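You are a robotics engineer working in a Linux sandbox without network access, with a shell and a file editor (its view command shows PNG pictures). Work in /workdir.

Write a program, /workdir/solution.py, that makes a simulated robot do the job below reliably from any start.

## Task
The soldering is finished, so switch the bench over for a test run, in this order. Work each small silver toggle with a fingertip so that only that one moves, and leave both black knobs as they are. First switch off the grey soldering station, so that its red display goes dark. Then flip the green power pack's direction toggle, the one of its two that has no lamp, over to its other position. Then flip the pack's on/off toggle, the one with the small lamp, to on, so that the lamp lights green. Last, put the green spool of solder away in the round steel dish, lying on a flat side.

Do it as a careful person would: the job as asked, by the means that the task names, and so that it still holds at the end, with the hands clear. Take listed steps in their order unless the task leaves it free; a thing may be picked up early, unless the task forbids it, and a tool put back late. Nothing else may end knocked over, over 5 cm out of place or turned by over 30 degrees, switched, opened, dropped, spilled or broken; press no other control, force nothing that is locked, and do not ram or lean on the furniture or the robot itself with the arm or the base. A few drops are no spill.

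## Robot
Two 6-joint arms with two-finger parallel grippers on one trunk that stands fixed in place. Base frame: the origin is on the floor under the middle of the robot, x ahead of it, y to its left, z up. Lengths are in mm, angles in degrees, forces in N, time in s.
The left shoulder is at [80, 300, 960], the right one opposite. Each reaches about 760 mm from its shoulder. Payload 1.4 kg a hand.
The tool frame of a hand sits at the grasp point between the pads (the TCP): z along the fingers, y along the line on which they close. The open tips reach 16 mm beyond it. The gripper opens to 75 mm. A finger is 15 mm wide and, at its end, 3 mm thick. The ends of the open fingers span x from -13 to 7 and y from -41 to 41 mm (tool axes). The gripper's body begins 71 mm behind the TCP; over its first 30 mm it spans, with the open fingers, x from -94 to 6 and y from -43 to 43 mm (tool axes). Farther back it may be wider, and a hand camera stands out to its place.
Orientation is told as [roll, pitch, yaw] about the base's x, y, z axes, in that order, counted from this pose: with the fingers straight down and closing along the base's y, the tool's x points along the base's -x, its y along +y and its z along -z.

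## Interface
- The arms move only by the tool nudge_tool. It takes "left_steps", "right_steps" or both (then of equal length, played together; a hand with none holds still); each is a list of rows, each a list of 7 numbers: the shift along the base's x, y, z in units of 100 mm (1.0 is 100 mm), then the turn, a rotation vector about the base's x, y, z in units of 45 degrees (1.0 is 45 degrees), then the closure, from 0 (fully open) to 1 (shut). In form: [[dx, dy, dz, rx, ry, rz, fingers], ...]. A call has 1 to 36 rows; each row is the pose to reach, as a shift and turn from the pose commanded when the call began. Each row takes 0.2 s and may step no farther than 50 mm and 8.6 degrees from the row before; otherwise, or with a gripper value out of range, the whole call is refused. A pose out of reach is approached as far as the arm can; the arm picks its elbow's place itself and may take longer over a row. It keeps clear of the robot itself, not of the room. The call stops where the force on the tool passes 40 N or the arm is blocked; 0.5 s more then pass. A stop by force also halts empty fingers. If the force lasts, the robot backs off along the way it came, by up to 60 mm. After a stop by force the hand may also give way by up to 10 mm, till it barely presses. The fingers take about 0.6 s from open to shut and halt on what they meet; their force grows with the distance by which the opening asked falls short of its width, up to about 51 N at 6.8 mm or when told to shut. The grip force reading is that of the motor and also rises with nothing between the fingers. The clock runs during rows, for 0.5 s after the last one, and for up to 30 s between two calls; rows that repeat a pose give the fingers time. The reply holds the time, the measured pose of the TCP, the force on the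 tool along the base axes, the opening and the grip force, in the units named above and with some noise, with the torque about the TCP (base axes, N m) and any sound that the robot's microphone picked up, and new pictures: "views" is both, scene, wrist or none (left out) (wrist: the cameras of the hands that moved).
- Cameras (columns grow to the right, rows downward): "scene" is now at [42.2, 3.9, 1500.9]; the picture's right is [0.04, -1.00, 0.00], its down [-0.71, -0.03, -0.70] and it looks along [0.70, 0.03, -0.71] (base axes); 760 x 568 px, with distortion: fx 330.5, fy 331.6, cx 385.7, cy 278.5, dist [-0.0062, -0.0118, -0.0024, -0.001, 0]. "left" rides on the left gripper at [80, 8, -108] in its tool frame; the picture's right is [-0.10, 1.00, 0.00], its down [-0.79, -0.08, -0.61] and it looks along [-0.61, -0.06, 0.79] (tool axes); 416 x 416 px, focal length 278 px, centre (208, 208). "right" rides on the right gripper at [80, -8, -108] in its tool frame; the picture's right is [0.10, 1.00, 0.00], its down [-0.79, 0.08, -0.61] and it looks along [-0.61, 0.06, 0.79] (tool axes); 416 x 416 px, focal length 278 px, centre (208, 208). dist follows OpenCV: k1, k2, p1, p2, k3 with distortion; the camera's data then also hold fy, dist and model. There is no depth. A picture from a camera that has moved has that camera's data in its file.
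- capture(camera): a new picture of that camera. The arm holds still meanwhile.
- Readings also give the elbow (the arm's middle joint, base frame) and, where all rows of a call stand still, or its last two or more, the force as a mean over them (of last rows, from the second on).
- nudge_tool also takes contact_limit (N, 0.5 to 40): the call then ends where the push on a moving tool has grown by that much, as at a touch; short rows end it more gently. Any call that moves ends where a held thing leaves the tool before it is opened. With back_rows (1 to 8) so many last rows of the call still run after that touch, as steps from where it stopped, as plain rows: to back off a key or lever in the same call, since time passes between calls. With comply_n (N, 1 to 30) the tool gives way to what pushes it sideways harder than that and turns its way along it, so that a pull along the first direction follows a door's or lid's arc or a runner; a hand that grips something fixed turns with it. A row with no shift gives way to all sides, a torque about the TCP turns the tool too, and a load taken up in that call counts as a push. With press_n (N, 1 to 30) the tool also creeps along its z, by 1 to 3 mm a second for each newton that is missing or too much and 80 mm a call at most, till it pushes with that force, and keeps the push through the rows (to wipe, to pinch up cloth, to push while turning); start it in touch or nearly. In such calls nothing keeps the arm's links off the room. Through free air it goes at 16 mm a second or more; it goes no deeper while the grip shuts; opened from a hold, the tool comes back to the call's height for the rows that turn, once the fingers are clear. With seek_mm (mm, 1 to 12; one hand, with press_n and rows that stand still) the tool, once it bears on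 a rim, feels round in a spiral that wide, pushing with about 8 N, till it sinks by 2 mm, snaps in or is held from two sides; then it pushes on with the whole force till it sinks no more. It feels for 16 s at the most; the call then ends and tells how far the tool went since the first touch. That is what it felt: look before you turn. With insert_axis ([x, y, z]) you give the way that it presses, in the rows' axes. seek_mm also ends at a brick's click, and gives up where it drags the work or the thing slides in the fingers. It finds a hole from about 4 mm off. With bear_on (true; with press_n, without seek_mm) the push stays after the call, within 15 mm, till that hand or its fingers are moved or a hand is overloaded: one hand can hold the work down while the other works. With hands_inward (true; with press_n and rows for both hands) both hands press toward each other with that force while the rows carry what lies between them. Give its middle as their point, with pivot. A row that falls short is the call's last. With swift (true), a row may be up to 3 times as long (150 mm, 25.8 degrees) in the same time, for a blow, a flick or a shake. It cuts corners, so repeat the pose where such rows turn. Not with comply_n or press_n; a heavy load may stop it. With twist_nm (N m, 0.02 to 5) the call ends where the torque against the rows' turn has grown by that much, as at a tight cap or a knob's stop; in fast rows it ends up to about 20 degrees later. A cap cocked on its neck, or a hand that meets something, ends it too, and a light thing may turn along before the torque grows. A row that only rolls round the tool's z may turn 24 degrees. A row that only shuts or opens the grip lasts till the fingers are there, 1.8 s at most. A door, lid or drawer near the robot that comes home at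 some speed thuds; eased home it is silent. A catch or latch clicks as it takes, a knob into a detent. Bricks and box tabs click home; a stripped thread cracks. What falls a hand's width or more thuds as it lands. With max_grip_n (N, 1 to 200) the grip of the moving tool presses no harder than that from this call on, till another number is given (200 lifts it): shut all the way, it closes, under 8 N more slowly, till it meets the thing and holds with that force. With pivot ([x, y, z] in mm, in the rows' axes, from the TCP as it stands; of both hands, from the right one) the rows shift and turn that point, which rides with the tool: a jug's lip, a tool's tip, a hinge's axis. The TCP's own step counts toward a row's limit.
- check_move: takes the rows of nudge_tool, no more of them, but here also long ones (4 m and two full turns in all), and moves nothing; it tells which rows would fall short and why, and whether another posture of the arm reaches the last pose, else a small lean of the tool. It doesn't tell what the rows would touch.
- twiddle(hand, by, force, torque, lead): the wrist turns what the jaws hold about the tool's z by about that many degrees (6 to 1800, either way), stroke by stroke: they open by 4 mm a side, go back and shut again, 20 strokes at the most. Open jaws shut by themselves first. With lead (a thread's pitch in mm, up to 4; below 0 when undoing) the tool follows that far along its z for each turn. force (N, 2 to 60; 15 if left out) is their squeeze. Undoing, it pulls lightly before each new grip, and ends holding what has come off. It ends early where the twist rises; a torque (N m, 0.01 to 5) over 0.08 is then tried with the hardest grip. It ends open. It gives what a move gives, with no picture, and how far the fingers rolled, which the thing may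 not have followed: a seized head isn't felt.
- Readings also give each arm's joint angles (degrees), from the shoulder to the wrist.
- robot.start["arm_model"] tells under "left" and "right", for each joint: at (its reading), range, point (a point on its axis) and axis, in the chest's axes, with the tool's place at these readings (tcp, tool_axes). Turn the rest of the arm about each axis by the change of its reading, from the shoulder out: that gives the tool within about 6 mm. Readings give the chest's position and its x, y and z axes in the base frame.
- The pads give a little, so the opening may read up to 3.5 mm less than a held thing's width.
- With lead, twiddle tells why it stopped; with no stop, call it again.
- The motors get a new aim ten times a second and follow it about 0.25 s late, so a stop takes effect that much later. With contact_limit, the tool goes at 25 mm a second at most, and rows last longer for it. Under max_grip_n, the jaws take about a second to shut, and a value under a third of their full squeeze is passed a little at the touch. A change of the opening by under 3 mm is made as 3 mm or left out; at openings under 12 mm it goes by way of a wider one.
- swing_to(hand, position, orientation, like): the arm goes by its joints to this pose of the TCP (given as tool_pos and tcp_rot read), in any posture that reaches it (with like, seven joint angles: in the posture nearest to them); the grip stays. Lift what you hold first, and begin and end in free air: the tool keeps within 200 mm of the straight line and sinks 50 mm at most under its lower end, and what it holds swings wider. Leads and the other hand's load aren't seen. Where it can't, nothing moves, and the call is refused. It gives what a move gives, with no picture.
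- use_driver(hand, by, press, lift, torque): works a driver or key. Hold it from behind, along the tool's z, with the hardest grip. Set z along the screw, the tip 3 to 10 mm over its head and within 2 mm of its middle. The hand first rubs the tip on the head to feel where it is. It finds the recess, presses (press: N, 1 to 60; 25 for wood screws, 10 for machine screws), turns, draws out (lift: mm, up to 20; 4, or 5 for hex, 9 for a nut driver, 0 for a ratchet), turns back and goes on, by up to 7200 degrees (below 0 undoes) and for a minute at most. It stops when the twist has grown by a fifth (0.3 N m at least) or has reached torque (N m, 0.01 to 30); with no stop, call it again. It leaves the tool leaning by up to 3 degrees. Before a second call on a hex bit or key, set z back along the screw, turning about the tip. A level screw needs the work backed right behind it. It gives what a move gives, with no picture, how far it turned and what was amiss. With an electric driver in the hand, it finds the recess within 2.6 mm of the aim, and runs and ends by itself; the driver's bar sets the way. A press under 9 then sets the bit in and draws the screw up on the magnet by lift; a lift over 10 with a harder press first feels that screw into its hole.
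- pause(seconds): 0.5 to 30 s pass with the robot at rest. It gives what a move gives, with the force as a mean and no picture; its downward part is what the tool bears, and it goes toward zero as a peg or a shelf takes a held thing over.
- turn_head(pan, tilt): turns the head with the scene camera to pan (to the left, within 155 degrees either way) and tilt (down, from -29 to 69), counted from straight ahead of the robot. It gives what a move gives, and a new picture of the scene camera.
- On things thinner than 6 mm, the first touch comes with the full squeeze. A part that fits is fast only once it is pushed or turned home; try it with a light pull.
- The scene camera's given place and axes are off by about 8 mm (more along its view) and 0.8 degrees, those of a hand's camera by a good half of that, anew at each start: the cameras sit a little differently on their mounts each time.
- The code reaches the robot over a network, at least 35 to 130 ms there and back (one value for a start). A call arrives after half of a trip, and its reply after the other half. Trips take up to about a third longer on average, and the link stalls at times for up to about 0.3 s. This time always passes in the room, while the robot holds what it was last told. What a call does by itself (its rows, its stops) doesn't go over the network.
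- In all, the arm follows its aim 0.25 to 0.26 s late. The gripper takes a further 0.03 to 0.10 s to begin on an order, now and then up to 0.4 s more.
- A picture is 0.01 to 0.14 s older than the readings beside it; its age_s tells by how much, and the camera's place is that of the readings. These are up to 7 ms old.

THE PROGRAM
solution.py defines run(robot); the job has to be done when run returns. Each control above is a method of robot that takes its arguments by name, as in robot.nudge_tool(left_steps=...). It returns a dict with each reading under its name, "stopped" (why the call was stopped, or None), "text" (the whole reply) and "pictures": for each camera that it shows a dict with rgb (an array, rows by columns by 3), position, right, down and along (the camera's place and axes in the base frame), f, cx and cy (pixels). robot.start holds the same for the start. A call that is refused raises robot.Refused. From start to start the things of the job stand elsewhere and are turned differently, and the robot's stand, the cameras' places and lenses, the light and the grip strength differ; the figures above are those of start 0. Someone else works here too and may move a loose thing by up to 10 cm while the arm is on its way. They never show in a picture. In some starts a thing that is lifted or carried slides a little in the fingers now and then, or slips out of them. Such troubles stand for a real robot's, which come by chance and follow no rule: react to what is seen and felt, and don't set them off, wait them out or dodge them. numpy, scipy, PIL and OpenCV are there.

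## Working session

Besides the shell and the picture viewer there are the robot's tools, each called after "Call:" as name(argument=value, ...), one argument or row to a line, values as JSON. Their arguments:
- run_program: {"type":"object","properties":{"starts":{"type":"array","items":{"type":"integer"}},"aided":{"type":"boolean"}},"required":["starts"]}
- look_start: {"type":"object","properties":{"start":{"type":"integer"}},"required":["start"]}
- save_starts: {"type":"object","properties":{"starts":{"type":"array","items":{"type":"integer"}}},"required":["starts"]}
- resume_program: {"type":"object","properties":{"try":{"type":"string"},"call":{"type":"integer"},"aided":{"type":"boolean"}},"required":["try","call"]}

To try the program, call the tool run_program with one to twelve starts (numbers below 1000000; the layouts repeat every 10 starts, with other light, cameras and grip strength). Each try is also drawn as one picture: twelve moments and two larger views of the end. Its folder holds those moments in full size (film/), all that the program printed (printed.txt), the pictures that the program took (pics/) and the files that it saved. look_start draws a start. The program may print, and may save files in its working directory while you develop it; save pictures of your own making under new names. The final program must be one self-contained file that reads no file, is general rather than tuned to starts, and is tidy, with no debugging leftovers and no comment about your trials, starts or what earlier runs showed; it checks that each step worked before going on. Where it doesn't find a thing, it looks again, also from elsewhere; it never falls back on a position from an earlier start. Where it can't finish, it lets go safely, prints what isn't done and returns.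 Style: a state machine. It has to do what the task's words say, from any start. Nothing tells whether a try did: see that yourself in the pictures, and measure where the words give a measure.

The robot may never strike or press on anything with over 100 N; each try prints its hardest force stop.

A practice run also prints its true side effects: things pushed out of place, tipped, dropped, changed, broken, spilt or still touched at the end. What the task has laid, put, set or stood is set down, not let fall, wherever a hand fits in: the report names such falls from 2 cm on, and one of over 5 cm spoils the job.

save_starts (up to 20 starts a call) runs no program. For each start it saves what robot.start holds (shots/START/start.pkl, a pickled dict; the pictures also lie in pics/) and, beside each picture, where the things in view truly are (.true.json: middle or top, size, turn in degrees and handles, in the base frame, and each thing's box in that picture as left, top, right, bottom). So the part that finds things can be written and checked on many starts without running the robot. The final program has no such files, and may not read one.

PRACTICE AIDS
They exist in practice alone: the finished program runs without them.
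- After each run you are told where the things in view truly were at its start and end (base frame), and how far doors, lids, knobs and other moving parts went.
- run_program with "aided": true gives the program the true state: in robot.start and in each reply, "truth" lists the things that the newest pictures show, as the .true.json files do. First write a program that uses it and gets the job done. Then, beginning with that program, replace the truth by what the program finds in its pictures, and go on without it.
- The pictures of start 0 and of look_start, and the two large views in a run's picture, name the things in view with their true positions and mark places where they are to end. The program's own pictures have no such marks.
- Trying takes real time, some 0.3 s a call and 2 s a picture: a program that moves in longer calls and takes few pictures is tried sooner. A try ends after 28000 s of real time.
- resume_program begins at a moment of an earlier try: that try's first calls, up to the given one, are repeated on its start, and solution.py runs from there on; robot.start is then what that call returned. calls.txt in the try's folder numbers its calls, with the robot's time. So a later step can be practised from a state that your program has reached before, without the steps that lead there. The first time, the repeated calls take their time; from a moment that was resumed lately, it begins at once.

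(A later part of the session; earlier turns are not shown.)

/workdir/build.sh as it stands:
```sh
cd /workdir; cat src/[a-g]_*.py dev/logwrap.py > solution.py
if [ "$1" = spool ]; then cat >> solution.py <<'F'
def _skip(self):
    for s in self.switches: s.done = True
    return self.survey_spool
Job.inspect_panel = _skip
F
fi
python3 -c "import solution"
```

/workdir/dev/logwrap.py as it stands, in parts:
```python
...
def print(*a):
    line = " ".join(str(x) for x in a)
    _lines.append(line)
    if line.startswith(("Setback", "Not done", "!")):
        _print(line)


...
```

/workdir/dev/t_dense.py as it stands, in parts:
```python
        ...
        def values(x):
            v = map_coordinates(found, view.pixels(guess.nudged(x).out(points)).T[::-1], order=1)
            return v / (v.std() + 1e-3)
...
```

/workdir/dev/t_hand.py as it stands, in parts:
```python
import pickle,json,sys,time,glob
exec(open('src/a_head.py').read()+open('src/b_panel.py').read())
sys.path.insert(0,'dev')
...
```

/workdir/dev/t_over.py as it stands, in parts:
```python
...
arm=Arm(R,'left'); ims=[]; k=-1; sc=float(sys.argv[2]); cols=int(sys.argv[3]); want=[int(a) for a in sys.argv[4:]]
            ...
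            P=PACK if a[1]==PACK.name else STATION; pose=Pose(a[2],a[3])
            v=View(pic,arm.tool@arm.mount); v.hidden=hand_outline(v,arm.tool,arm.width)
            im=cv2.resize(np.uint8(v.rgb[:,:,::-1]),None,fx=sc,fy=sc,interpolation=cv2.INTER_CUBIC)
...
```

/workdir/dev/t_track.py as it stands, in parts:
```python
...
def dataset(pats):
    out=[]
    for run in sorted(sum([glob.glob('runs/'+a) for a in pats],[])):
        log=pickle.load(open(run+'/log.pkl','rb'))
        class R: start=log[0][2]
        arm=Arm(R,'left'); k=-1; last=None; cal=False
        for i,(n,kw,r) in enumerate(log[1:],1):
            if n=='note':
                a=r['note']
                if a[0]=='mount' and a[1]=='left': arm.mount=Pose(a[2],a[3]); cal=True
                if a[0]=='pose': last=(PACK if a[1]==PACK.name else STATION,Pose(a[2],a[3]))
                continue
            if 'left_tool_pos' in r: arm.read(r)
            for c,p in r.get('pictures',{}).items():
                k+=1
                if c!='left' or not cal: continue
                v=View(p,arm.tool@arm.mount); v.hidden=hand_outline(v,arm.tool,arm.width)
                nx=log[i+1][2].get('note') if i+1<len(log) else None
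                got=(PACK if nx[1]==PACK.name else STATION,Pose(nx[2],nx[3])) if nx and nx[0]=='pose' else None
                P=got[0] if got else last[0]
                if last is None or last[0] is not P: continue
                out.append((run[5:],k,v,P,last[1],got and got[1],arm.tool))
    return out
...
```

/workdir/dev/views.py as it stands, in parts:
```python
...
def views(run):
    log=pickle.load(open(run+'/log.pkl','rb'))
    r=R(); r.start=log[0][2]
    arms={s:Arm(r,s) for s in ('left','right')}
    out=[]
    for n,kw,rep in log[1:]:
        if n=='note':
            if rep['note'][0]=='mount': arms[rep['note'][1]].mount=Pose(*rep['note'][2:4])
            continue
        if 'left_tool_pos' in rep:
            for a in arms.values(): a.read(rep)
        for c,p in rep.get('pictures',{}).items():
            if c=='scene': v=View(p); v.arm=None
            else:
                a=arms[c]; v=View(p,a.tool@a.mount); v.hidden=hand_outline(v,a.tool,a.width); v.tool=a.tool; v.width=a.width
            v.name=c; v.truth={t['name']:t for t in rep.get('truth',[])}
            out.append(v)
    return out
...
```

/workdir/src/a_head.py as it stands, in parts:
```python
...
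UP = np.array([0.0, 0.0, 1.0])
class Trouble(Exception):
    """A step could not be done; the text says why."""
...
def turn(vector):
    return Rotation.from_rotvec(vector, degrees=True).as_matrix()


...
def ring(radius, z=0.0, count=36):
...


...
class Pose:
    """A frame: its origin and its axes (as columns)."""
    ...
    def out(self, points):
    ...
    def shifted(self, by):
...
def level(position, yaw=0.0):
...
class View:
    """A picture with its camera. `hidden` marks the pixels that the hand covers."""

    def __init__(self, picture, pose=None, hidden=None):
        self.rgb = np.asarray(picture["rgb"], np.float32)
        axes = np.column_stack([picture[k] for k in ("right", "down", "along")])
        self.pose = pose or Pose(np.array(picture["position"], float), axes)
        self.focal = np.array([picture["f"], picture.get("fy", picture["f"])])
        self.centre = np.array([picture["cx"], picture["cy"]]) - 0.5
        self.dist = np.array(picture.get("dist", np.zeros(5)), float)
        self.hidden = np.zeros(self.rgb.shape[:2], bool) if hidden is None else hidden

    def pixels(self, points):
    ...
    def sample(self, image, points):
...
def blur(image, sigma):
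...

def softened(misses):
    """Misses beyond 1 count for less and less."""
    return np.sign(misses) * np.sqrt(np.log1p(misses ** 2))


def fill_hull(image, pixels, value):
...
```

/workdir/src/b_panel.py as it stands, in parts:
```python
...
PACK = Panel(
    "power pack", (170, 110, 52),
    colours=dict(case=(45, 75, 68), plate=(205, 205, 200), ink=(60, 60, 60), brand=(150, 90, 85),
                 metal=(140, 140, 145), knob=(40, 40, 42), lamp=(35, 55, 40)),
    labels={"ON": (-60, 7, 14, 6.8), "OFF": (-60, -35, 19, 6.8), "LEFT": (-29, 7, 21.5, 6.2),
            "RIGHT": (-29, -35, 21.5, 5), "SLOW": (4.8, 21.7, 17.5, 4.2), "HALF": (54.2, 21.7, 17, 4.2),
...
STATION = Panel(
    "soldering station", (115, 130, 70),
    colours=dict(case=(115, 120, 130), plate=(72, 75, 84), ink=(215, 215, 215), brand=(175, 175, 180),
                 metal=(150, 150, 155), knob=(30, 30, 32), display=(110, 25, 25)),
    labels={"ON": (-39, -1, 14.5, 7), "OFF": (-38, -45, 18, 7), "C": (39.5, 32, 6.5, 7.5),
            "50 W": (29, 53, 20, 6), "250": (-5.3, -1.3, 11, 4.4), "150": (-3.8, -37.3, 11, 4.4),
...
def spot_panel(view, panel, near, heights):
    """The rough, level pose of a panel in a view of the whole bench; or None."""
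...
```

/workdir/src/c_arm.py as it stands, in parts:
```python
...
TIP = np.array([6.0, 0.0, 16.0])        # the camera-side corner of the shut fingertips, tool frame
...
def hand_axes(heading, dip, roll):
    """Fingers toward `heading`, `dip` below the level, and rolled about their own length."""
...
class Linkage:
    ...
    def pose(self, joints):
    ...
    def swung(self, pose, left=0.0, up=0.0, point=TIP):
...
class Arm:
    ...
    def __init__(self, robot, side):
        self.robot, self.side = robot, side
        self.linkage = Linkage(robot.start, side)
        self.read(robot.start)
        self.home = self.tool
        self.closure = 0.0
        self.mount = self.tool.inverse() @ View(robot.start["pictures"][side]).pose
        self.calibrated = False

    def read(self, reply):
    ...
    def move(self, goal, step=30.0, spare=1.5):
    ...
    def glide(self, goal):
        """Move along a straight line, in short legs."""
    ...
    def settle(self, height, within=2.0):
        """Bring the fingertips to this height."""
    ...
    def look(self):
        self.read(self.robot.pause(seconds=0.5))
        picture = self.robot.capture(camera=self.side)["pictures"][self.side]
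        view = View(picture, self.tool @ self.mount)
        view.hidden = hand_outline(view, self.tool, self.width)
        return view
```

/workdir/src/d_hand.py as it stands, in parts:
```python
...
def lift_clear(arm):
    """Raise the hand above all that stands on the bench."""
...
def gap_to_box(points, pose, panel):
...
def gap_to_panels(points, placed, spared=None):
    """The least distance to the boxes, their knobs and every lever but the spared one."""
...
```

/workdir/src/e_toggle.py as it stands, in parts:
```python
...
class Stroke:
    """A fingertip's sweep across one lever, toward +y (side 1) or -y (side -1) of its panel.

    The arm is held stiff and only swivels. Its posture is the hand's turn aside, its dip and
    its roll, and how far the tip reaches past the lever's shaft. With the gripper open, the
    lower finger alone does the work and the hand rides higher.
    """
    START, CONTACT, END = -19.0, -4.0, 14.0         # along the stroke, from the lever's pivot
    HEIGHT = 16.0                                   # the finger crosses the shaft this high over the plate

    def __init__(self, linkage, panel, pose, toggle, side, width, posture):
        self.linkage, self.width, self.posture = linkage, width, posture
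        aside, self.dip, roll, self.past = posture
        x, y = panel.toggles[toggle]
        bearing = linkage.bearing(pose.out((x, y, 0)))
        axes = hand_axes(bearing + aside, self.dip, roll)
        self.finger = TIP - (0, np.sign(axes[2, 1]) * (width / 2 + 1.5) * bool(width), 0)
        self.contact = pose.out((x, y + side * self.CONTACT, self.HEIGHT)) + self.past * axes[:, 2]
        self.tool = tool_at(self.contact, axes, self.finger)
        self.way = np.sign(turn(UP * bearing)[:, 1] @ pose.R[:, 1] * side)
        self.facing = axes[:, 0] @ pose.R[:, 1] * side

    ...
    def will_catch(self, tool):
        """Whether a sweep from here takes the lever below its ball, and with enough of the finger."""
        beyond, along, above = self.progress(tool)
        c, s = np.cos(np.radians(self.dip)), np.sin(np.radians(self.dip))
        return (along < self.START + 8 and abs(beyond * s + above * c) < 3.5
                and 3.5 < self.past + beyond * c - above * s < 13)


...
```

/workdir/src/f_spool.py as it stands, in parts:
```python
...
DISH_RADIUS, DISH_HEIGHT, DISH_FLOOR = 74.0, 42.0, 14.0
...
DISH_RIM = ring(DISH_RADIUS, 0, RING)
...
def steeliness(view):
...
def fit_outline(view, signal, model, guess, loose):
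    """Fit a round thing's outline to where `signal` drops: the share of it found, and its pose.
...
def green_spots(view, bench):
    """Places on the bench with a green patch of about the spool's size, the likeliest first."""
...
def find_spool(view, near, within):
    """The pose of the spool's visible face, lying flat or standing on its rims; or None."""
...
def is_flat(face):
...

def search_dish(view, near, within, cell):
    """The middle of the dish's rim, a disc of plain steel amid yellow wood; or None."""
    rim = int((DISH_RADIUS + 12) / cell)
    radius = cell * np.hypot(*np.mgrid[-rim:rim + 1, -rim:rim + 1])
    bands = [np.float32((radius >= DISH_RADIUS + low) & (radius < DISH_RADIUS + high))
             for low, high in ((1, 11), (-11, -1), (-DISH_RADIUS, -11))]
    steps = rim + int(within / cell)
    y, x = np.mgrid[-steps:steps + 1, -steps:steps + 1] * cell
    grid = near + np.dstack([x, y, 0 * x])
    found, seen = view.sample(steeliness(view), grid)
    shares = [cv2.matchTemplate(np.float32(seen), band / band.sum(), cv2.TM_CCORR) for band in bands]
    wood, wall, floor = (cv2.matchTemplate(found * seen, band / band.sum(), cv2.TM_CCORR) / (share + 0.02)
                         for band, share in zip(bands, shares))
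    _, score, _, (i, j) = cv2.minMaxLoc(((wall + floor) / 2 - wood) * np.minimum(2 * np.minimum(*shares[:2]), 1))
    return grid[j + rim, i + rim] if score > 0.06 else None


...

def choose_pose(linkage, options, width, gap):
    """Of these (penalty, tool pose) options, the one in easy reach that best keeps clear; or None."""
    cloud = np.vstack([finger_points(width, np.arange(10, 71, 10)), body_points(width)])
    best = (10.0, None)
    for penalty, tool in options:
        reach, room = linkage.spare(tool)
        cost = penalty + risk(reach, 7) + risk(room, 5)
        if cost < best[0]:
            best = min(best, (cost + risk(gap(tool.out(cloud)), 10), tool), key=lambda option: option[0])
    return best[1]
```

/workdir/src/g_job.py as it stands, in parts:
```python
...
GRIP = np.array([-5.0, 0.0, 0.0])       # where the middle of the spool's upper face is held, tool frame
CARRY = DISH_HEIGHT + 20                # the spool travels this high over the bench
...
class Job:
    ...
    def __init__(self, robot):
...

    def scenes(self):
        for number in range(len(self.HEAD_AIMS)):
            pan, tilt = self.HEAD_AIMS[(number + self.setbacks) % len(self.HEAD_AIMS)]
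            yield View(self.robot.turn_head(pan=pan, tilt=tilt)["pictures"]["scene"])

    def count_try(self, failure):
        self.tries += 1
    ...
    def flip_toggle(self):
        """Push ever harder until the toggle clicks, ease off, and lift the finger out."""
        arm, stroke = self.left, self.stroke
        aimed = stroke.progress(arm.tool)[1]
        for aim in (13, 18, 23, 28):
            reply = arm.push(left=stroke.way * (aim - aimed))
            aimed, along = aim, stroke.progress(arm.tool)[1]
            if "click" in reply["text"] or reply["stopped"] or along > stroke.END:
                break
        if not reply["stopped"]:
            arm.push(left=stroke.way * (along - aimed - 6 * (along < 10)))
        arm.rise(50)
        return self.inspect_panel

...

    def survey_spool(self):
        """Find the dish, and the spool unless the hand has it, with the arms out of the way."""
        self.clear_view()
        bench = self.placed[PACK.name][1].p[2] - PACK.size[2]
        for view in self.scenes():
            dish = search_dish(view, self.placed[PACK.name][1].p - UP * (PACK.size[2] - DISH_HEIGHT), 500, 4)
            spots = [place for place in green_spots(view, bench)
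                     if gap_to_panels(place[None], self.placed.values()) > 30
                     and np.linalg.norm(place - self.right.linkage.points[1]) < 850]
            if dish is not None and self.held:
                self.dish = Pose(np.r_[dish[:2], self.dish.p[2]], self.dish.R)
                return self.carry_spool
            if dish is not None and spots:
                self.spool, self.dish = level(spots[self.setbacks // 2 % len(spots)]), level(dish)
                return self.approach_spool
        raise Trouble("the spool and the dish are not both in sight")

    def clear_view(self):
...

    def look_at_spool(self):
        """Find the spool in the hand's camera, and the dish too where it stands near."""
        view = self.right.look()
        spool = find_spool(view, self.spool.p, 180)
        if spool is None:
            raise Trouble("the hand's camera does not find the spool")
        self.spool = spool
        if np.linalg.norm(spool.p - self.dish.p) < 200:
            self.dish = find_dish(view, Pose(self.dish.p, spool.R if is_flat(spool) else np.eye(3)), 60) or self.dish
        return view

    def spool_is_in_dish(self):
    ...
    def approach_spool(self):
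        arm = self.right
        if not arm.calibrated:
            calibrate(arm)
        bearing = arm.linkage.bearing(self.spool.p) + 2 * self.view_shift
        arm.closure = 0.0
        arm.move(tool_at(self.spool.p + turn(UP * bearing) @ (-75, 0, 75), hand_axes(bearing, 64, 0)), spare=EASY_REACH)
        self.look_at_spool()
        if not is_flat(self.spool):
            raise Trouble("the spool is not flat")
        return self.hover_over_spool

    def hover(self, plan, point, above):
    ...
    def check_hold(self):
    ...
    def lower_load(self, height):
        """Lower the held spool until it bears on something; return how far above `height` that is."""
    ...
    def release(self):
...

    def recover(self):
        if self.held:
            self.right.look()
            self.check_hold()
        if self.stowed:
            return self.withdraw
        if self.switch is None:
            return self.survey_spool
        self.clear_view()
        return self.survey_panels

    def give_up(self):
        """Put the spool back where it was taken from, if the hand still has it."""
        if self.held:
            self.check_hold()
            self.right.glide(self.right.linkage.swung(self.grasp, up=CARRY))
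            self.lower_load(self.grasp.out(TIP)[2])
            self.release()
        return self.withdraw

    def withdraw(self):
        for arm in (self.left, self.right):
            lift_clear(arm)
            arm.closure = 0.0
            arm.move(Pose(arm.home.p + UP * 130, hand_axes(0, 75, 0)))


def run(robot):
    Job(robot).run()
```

```bash
cd /workdir && python3 - <<'E'
def sub(path, old, new, count=1):
    s=open(path).read()
    assert old in s, (path, old)
    open(path,'w').write(s.replace(old,new,count))
p='src/a_head.py'
sub(p,'''    def __init__(self, picture, pose=None, hidden=None):
        self.rgb = np.asarray(picture["rgb"], np.float32)
''','''    def __init__(self, picture, balance=1.0, pose=None):
        self.rgb = np.float32(np.asarray(picture["rgb"]) * balance)
''')
sub(p,"self.hidden = np.zeros(self.rgb.shape[:2], bool) if hidden is None else hidden","self.hidden = np.zeros(self.rgb.shape[:2], bool)")
sub(p,'''def softened(misses):''','''def white_balance(picture):
    """The gains that take a camera's colour cast out, from a picture of the mostly grey room."""
    rgb = blur(np.float32(picture["rgb"]), 1.5) + 1
    return np.median(rgb.mean(-1, keepdims=True) / rgb, axis=(0, 1))


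def softened(misses):''')
p='src/c_arm.py'
sub(p,"        self.calibrated = False\n","        self.balance = white_balance(robot.start[\"pictures\"][side])\n        self.calibrated = False\n")
sub(p,"View(picture, self.tool @ self.mount)","View(picture, self.balance, self.tool @ self.mount)")
p='src/g_job.py'
sub(p,'''    def scenes(self):
''','''    def scenes(self):
        balance = white_balance(self.robot.start["pictures"]["scene"])
''')
sub(p,'''["pictures"]["scene"])

    def count_try''','''["pictures"]["scene"], balance)

    def count_try''')
p='src/f_spool.py'
s=open(p).read()
a=s.index('def search_dish'); b=s.index('def choose_pose')
s=s[:a]+'''def dish_spots(view, signal, near, within):
    """The likeliest places, level with `near`, for the middle of a disc of plain steel amid yellow wood."""
    cell = 3
    rim = int((DISH_RADIUS + 12) / cell)
    radius = cell * np.hypot(*np.mgrid[-rim:rim + 1, -rim:rim + 1])
    bands = [np.float32((radius >= DISH_RADIUS + low) & (radius < DISH_RADIUS + high))
             for low, high in ((1, 11), (-11, -1), (-DISH_RADIUS, -11))]
    steps = rim + int(within / cell)
    y, x = np.mgrid[-steps:steps + 1, -steps:steps + 1] * cell
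    grid = near + np.dstack([x, y, 0 * x])
    found, seen = view.sample(signal, grid)
    shares = [cv2.matchTemplate(np.float32(seen), band / band.sum(), cv2.TM_CCORR) for band in bands]
    wood, wall, floor = (cv2.matchTemplate(found * seen, band / band.sum(), cv2.TM_CCORR) / (share + 0.02)
                         for band, share in zip(bands, shares))
    scores = ((wall + floor) / 2 - wood) * np.minimum(2 * np.minimum(*shares[:2]), 1)
    for _ in range(3):
        _, score, _, (i, j) = cv2.minMaxLoc(scores)
        if score > 0.06:
            yield grid[j + rim, i + rim]
        cv2.circle(scores, (i, j), rim, 0, -1)


def find_dish(view, near, within, least=0.33):
    """The pose of the dish's rim where at least this share of it shows, or None. `near` tells how the bench lies."""
    signal, loose = steeliness(view), np.array([150, 150, 100, 1, 1, 1])
    fits = [fit_outline(view, signal, DISH_RIM, Pose(guess, near.R), loose)
            for up in (0, -12, 12) for guess in dish_spots(view, signal, near.p + UP * up, within)]
    return max([(least, None), *fits], key=lambda fit: fit[0])[1]


'''+s[b:]
open(p,'w').write(s)
sub('src/g_job.py','''            dish = search_dish(view, self.placed[PACK.name][1].p - UP * (PACK.size[2] - DISH_HEIGHT), 500, 4)
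''','''            dish = find_dish(view, level(self.placed[PACK.name][1].p - UP * (PACK.size[2] - DISH_HEIGHT)), 500, 0.6)
''')
sub('src/g_job.py','''            if dish is not None and self.held:
                self.dish = Pose(np.r_[dish[:2], self.dish.p[2]], self.dish.R)''','''            if dish and self.held:
                self.dish = Pose(np.r_[dish.p[:2], self.dish.p[2]], self.dish.R)''')
sub('src/g_job.py','''            if dish is not None and spots:
                self.spool, self.dish = level(spots[self.setbacks // 2 % len(spots)]), level(dish)''','''            if dish and spots:
                self.spool, self.dish = level(spots[self.setbacks // 2 % len(spots)]), dish''')
for f in ('dev/views.py','dev/t_track.py','dev/t_over.py'):
    s=open(f).read()
    s=s.replace("View(p,a.tool@a.mount)","View(p,a.balance,a.tool@a.mount)").replace("View(p,arm.tool@arm.mount)","View(p,arm.balance,arm.tool@arm.mount)").replace("View(pic,arm.tool@arm.mount)","View(pic,arm.balance,arm.tool@arm.mount)").replace("if c=='scene': v=View(p);","if c=='scene': v=View(p,white_balance(r.start['pictures']['scene']));")
    open(f,'w').write(s)
E
sh build.sh
cat > dev/t_scene2.py <<'F'
import sys; sys.path.insert(0,'dev')
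from t_track import *
import json,os
np.set_printoptions(precision=0)
L=sorted(map(int,os.listdir('shots')))[int(sys.argv[1])::2]
for s in L:
    st=pickle.load(open(f'shots/{s}/start.pkl','rb')); pic=st['pictures']['scene']; v=View(pic,white_balance(pic))
    T={t['name']:t for t in json.load(open(f'shots/{s}/pics/000_scene.true.json'))['things']}
    ahead=np.array([650,0,950.]); t0=time.time()
    pack=spot_panel(v,PACK,ahead,ahead[2]-np.array([0,50,100])); stn=pack and spot_panel(v,STATION,ahead,[pack.p[2]+18])
    if not stn: print(s,'panels',pack); continue
    sig=steeliness(v); near=pack.p-UP*10
    fits=[(round(fit_outline(v,sig,DISH_RIM,level(g),np.array([150,150,100,1,1,1]))[0],2)) for g in dish_spots(v,sig,near,500)]
    d=find_dish(v,level(near),500,0.6)
    sp=[p for p in green_spots(v,pack.p[2]-52) if min(gap_to_box(p[None],q,P)[0] for P,q in ((PACK,pack),(STATION,stn)))>30 and np.linalg.norm(p-(80,-300,960))<850]
    print(s,pack.p-T['power pack']['centre']-UP*26,fits,d and d.p-T['parts dish']['top']-UP*28,[p-T.get('spool of solder',{}).get('centre',0) for p in sp],'spool' if 'spool of solder' in T else '',round(time.time()-t0,1))
F
(python3 dev/t_scene2.py 0 > dev/o1.txt &  python3 dev/t_scene2.py 1 > dev/o2.txt; wait); cat dev/o1.txt dev/o2.txt | sed 's/np.float64//g; s/array//g' | sort -n
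```

```text
0 [-26.   6.  38.] [(0.92), (0.39), (0.56)] [-7. 12. 22.] [([-34.,  34.,  48.])] spool 2.2
1 [-19.  -7.  -2.] [(1.0), (0.44), 0.0] [-15.  -4.  -1.] [([ -5., -10.,   8.])] spool 2.0
2 [-26.   4.  28.] [(0.91), (0.44), (0.38)] [-12.  11.  15.] [([-18.,  25.,  38.])] spool 2.2
3 [-11.  -3.   8.] [(1.0), (0.42), 0.0] [-5.  4.  1.] [([-10.,  18.,  18.])] spool 2.0
4 [-19. -10.  38.] [(1.0), (0.47), (0.44)] [-13.  -3.  31.] [([-35.,   9.,  48.])] spool 2.2
5 [-21.  -7.   8.] [(1.0), (0.41), (0.36)] [-12.  -2.   3.] [([-27.,  14.,  18.])] spool 2.3
6 [-22.  -6.  28.] [(1.0), (0.48), (0.36)] [-8. -1. 13.] [([-34.,  18.,  38.])] spool 2.2
7 [-17. -10.  -2.] [(1.0), (0.36), (0.44)] [-11.  -6.  -8.] [([-33.,  -3.,   8.])] spool 2.2
8 [-36. -13.  38.] [(0.98), (0.52), (0.42)] [-23.  -3.  22.] [([-42.,   3.,  48.])] spool 2.2
9 [-21.  -9.  28.] [(1.0), (0.39), (0.31)] [-14.  -4.  24.] [([-10.,   6.,  38.])] spool 2.3
10 [ -2. -10.   8.] [(0.88), (0.5), (0.44)] [ 1. -4.  6.] [([-13.,  10.,  18.])] spool 2.2
11 [-13. -11.  18.] [(1.0), (0.44), (0.34)] [-2. -4.  2.] [([-10.,   1.,  28.])] spool 2.2
12 [-30.   5.  28.] [(0.91), (0.42), (0.42)] [-14.  11.  19.] [] spool 2.1
13 [-19. -10.  38.] [(1.0), (0.5), (0.39)] [-11.  -3.  28.] [([-18.,  13.,  48.])] spool 2.2
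14 [-27.  -2.  28.] [(1.0), (0.45), (0.45)] [-4.  4. 12.] [([-29.,  21.,  38.])] spool 2.3
15 [-10.  -4.  28.] [(1.0), (0.45), (0.42)] [-2.  3. 20.] [([-22.,  19.,  38.])] spool 2.3
16 [-30.   8.   8.] [(1.0), (0.34), (0.47)] [-24.  11.   2.] [([-44.,  27.,  18.])] spool 2.2
17 [-21.  -8.  18.] [(1.0), (0.34), (0.47)] [-9. -1.  4.] [([-41.,   7.,  28.])] spool 2.2
18 [-21.   3.  18.] [(0.95), (0.52), 0.0] [-15.  10.  10.] [([-25.,  11.,  28.])] spool 2.0
19 [-19.  -3.   8.] [(1.0), (0.36), (0.41)] [-11.   2.   0.] [([-13.,  16.,  18.])] spool 2.5
20 [-15.   4.  18.] [(0.89), (0.48), (0.42)] [-6. 13.  8.] [([-29.,  33.,  28.])] spool 2.5
21 [-13.  12.  18.] [(1.0), (0.52), (0.47)] [-1. 17.  4.] [([-8., 20., 28.])] spool 2.2
22 [-17. -18.  28.] [(0.88), (0.36), (0.42)] [ -4. -10.   8.] []  2.1
23 [-34. -12.  28.] [(1.0), (0.45), (0.42)] [-25.  -5.  18.] [([-32.,  10.,  38.])] spool 2.2
24 [-10.   0.   8.] [(1.0), (0.5), (0.45)] [-5.  6.  4.] [([-24.,  17.,  18.])] spool 2.4
25 [-23. -11.   8.] [(1.0), (0.41), 0.0] [-18.  -5.   5.] [([-33.,  10.,  18.])] spool 2.2
1000 [-23.  -9.   8.] [(0.89), (0.44), (0.45)] [-22.  -3.   8.] [([-33.,  10.,  18.])] spool 2.1
1001 [-22.  -1.  38.] [(1.0), (0.45), (0.39)] [-14.   5.  27.] [([-18.,   8.,  48.])] spool 2.1
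1002 [-15.  -6.  28.] [(0.91), (0.38), (0.47)] [-1.  1.  9.] [([-20.,  13.,  38.])] spool 2.1
1003 [-26.  -7.  18.] [(1.0), (0.5), (0.45)] [-8.  2.  4.] [([-15.,  18.,  28.])] spool 2.1
1004 [-32.  -9.  28.] [(1.0), (0.5), (0.42)] [-23.  -3.  18.] [([-47.,  11.,  38.])] spool 2.2
1005 [-11.  -7.  -2.] [(1.0), (0.33), (0.41)] [-5. -5. -2.] [([-14.,   9.,   8.])] spool 2.2
1006 [-14.   1.  18.] [(1.0), (0.41), (0.34)] [-6.  5. 11.] [([-26.,  22.,  28.])] spool 2.2
1007 [ 2. -7. 18.] [(1.0), (0.41), 0.0] [ 4. -2. 13.] [([-18.,   2.,  28.])] spool 2.1
1008 [-14.  -6.  28.] [(0.95), 0.0, (0.45)] [-7.  1. 22.] [([-13.,   2.,  38.])] spool 2.0
1009 [-22.  -8.  28.] [(1.0), (0.41), (0.42)] [-6.  2. 11.] [([-15.,  20.,  38.])] spool 2.2
1010 [-18.  -9.   8.] [(0.89), (0.44), (0.48)] [-20.  -2.   9.] [([-35.,   9.,  18.])] spool 2.2
1011 [-20.   9.  18.] [(1.0), (0.47), (0.48)] [-6. 13.  3.] [([-11.,  16.,  28.])] spool 2.2
1012 [-13.   7.   8.] [(0.89), (0.38), 0.0] [-2. 12. -2.] [] spool 2.0
1013 [-19.   7.  18.] [(1.0), (0.53), (0.47)] [-3. 15.  0.] [([-18.,  33.,  28.])] spool 2.1
```

```bash
cd /workdir && python3 - <<'E'
def sub(path, old, new, count=1):
    s=open(path).read()
    assert old in s, (path, old)
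    open(path,'w').write(s.replace(old,new,count))
p='src/e_toggle.py'
sub(p,'''    HEIGHT = 16.0                                   # the finger crosses the shaft this high over the plate
''','')
sub(p,'''        self.contact = pose.out((x, y + side * self.CONTACT, self.HEIGHT)) + self.past * axes[:, 2]
''','''        height = 16.5 + 3 * axes[2, 2]              # a steep finger has to cross the shaft farther below the ball
        self.contact = pose.out((x, y + side * self.CONTACT, height)) + self.past * axes[:, 2]
''')
sub(p,"abs(beyond * s + above * c) < 3.5","-3.5 < beyond * s + above * c < 3")
p='src/g_job.py'
sub(p,"for aim in (13, 18, 23, 28):","for aim in range(13, 34, 5):")
s=open(p).read()
a=s.index('    def survey_spool'); b=s.index('    def look_at_spool')
s=s[:a]+'''    def survey_spool(self):
        """Find the dish and the spool from the head, with the arms out of the way."""
        self.clear_view()
        beside = self.placed[PACK.name][1].p - UP * (PACK.size[2] - DISH_HEIGHT)
        for view in self.scenes():
            self.dish = find_dish(view, level(beside), 500, least=0.65)
            if self.dish is None:
                continue
            spots = [place for place in green_spots(view, self.dish.p[2] - DISH_HEIGHT)
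                     if gap_to_panels(place[None], self.placed.values()) > 30
                     and np.linalg.norm(place - self.right.linkage.points[1]) < 850]
            if spots:
                self.spool = level(spots[self.setbacks // 2 % len(spots)])
                return self.approach_spool
        raise Trouble("the spool and the dish are not both in sight")

'''+s[b:]
a=s.index('    def recover'); b=s.index('def run(robot)')
s=s[:a]+'''    def recover(self):
        """Put the spool back if the hand still has it, and begin the present step anew."""
        if self.held:
            arm = self.right
            arm.look()
            self.check_hold()
            arm.settle(self.grasp.out(TIP)[2] + CARRY, within=8)
            arm.glide(arm.linkage.swung(self.grasp, up=CARRY))
            self.lower_load(self.grasp.out(TIP)[2])
            self.release()
        if self.stowed:
            return self.withdraw
        if self.switch is None:
            return self.survey_spool
        self.clear_view()
        return self.survey_panels

    def give_up(self):
        """Set the spool down on the spot if the hand still has it."""
        if self.held:
            self.lower_load(self.grasp.out(TIP)[2])
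            self.release()
        return self.withdraw

    def withdraw(self):
        for arm in (self.left, self.right):
            lift_clear(arm)
            arm.closure = 0.0
            arm.move(Pose(arm.home.p + UP * 130, hand_axes(0, 75, 0)))

    def clear_view(self):
        """Withdraw both arms, and swing the right one out from between the head and the bench."""
        self.withdraw()
        arm = self.right
        arm.move(arm.linkage.swung(arm.tool, left=-200))


'''+s[b:]
s=s.replace('''        self.look_at_spool()
        if not is_flat(self.spool):
            raise Trouble("the spool is not flat")
        return self.hover_over_spool
''','''        self.look_at_spool()
        if not is_flat(self.spool):
            raise Trouble("the spool is not flat")
        return self.inspect_dish if self.spool_is_in_dish() else self.hover_over_spool
''')
open(p,'w').write(s)
E
sh build.sh spool; cat dev/t_dish.py; cat > dev/t_dish2.py <<'F'
import sys; sys.path.insert(0,'dev')
from views import *
from builtins import print
import glob,re,solution
for run in sorted(glob.glob('runs/016*')):
    V=views(run)
    for l in open(run+'/debug.txt'):
        m=re.match(r'\s*pic (\d+) dish \(array\(\[(.*?)\]\), array\(\[(.*?)\]\)',l)
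        if not m: continue
        v=V[int(m[1])]; old=Pose(np.array(eval(m[2])),turn(eval(m[3])))
        if v.width<60:
            cov=np.uint8(v.hidden); sp=find_spool(v,v.tool.p,40) 
            fill_hull(cov,v.pixels(v.tool.out(GRIP)+np.vstack([ring(34,z) for z in (2,-26)])),1); v.hidden=cov>0
        sig=steeliness(v); g=old.shifted((25,-20,6))
        print(run,m[1],[(round(f[0],2),int(np.linalg.norm(f[1].p-old.p))) for f in (fit_outline(v,sig,DISH_RIM,Pose(q,g.R),np.array([150,150,100,1,1,1])) for up in (0,-12,12) for q in dish_spots(v,sig,g.p+UP*up,130))])
F
python3 dev/t_dish2.py | sed 's/np.float64//g'
```

```text
from views import *
import time
ims=[]
for run,idx,near in (('013_start3',(4,),(560,-72,880)),('013_start5',(10,11,12,13,14),(510,-108,895)),('013_start0',(11,12,14),(532,-88,900)),('013_start2',(20,21,22,23,24,25),(532,-188,885))):
    V=views('runs/'+run)
    for i in idx:
        t=time.time(); print(run,i); find_dish.rim=None; f=find_dish(V[i],np.array(near),120); print(round(time.time()-t,2))
        ims.append(show(V[i],None,[find_dish.rim.out(DISH_RIM)] if f is not None else [],text=f'{run} {i}'))
ims=[cv2.resize(i,(340,340),interpolation=cv2.INTER_AREA) for i in ims]; sheet(ims,5,'dev/v.png')
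runs/016_start20 26 [((0.62), 0), ((0.62), 0), (0.0, 42)]
runs/016_start20 27 [((0.75), 0), ((0.75), 0), ((0.75), 0), ((0.28), 81)]
runs/016_start21 25 [((0.78), 0), ((0.78), 0), ((0.78), 0), (0.0, 180)]
runs/016_start21 30 [((0.52), 0), ((0.52), 0), ((0.52), 0)]
runs/016_start21 31 [((0.59), 0), ((0.59), 0), ((0.58), 0), (0.0, 189)]
runs/016_start22 32 [((0.38), 0), ((0.36), 0), (0.0, 26)]
runs/016_start22 33 [((0.53), 0), ((0.53), 0), ((0.53), 0)]
runs/016_start22 34 [((0.45), 23), ((0.61), 0), ((0.44), 23)]
runs/016_start23 21 [((0.8), 1), (0.0, 166), ((0.8), 0), ((0.8), 1), (0.0, 139)]
runs/016_start23 22 [((0.5), 0), (0.0, 143), (0.0, 68), ((0.5), 0), (0.0, 91), ((0.5), 0), (0.0, 126), (0.0, 58)]
runs/016_start23 26 [((0.73), 0), (0.0, 126), ((0.73), 0), ((0.73), 0), (0.0, 179), (0.0, 81)]
runs/016_start23 27 [((0.72), 0), ((0.28), 207), ((0.72), 0), ((0.3), 214), ((0.5), 13), ((0.31), 110)]
```

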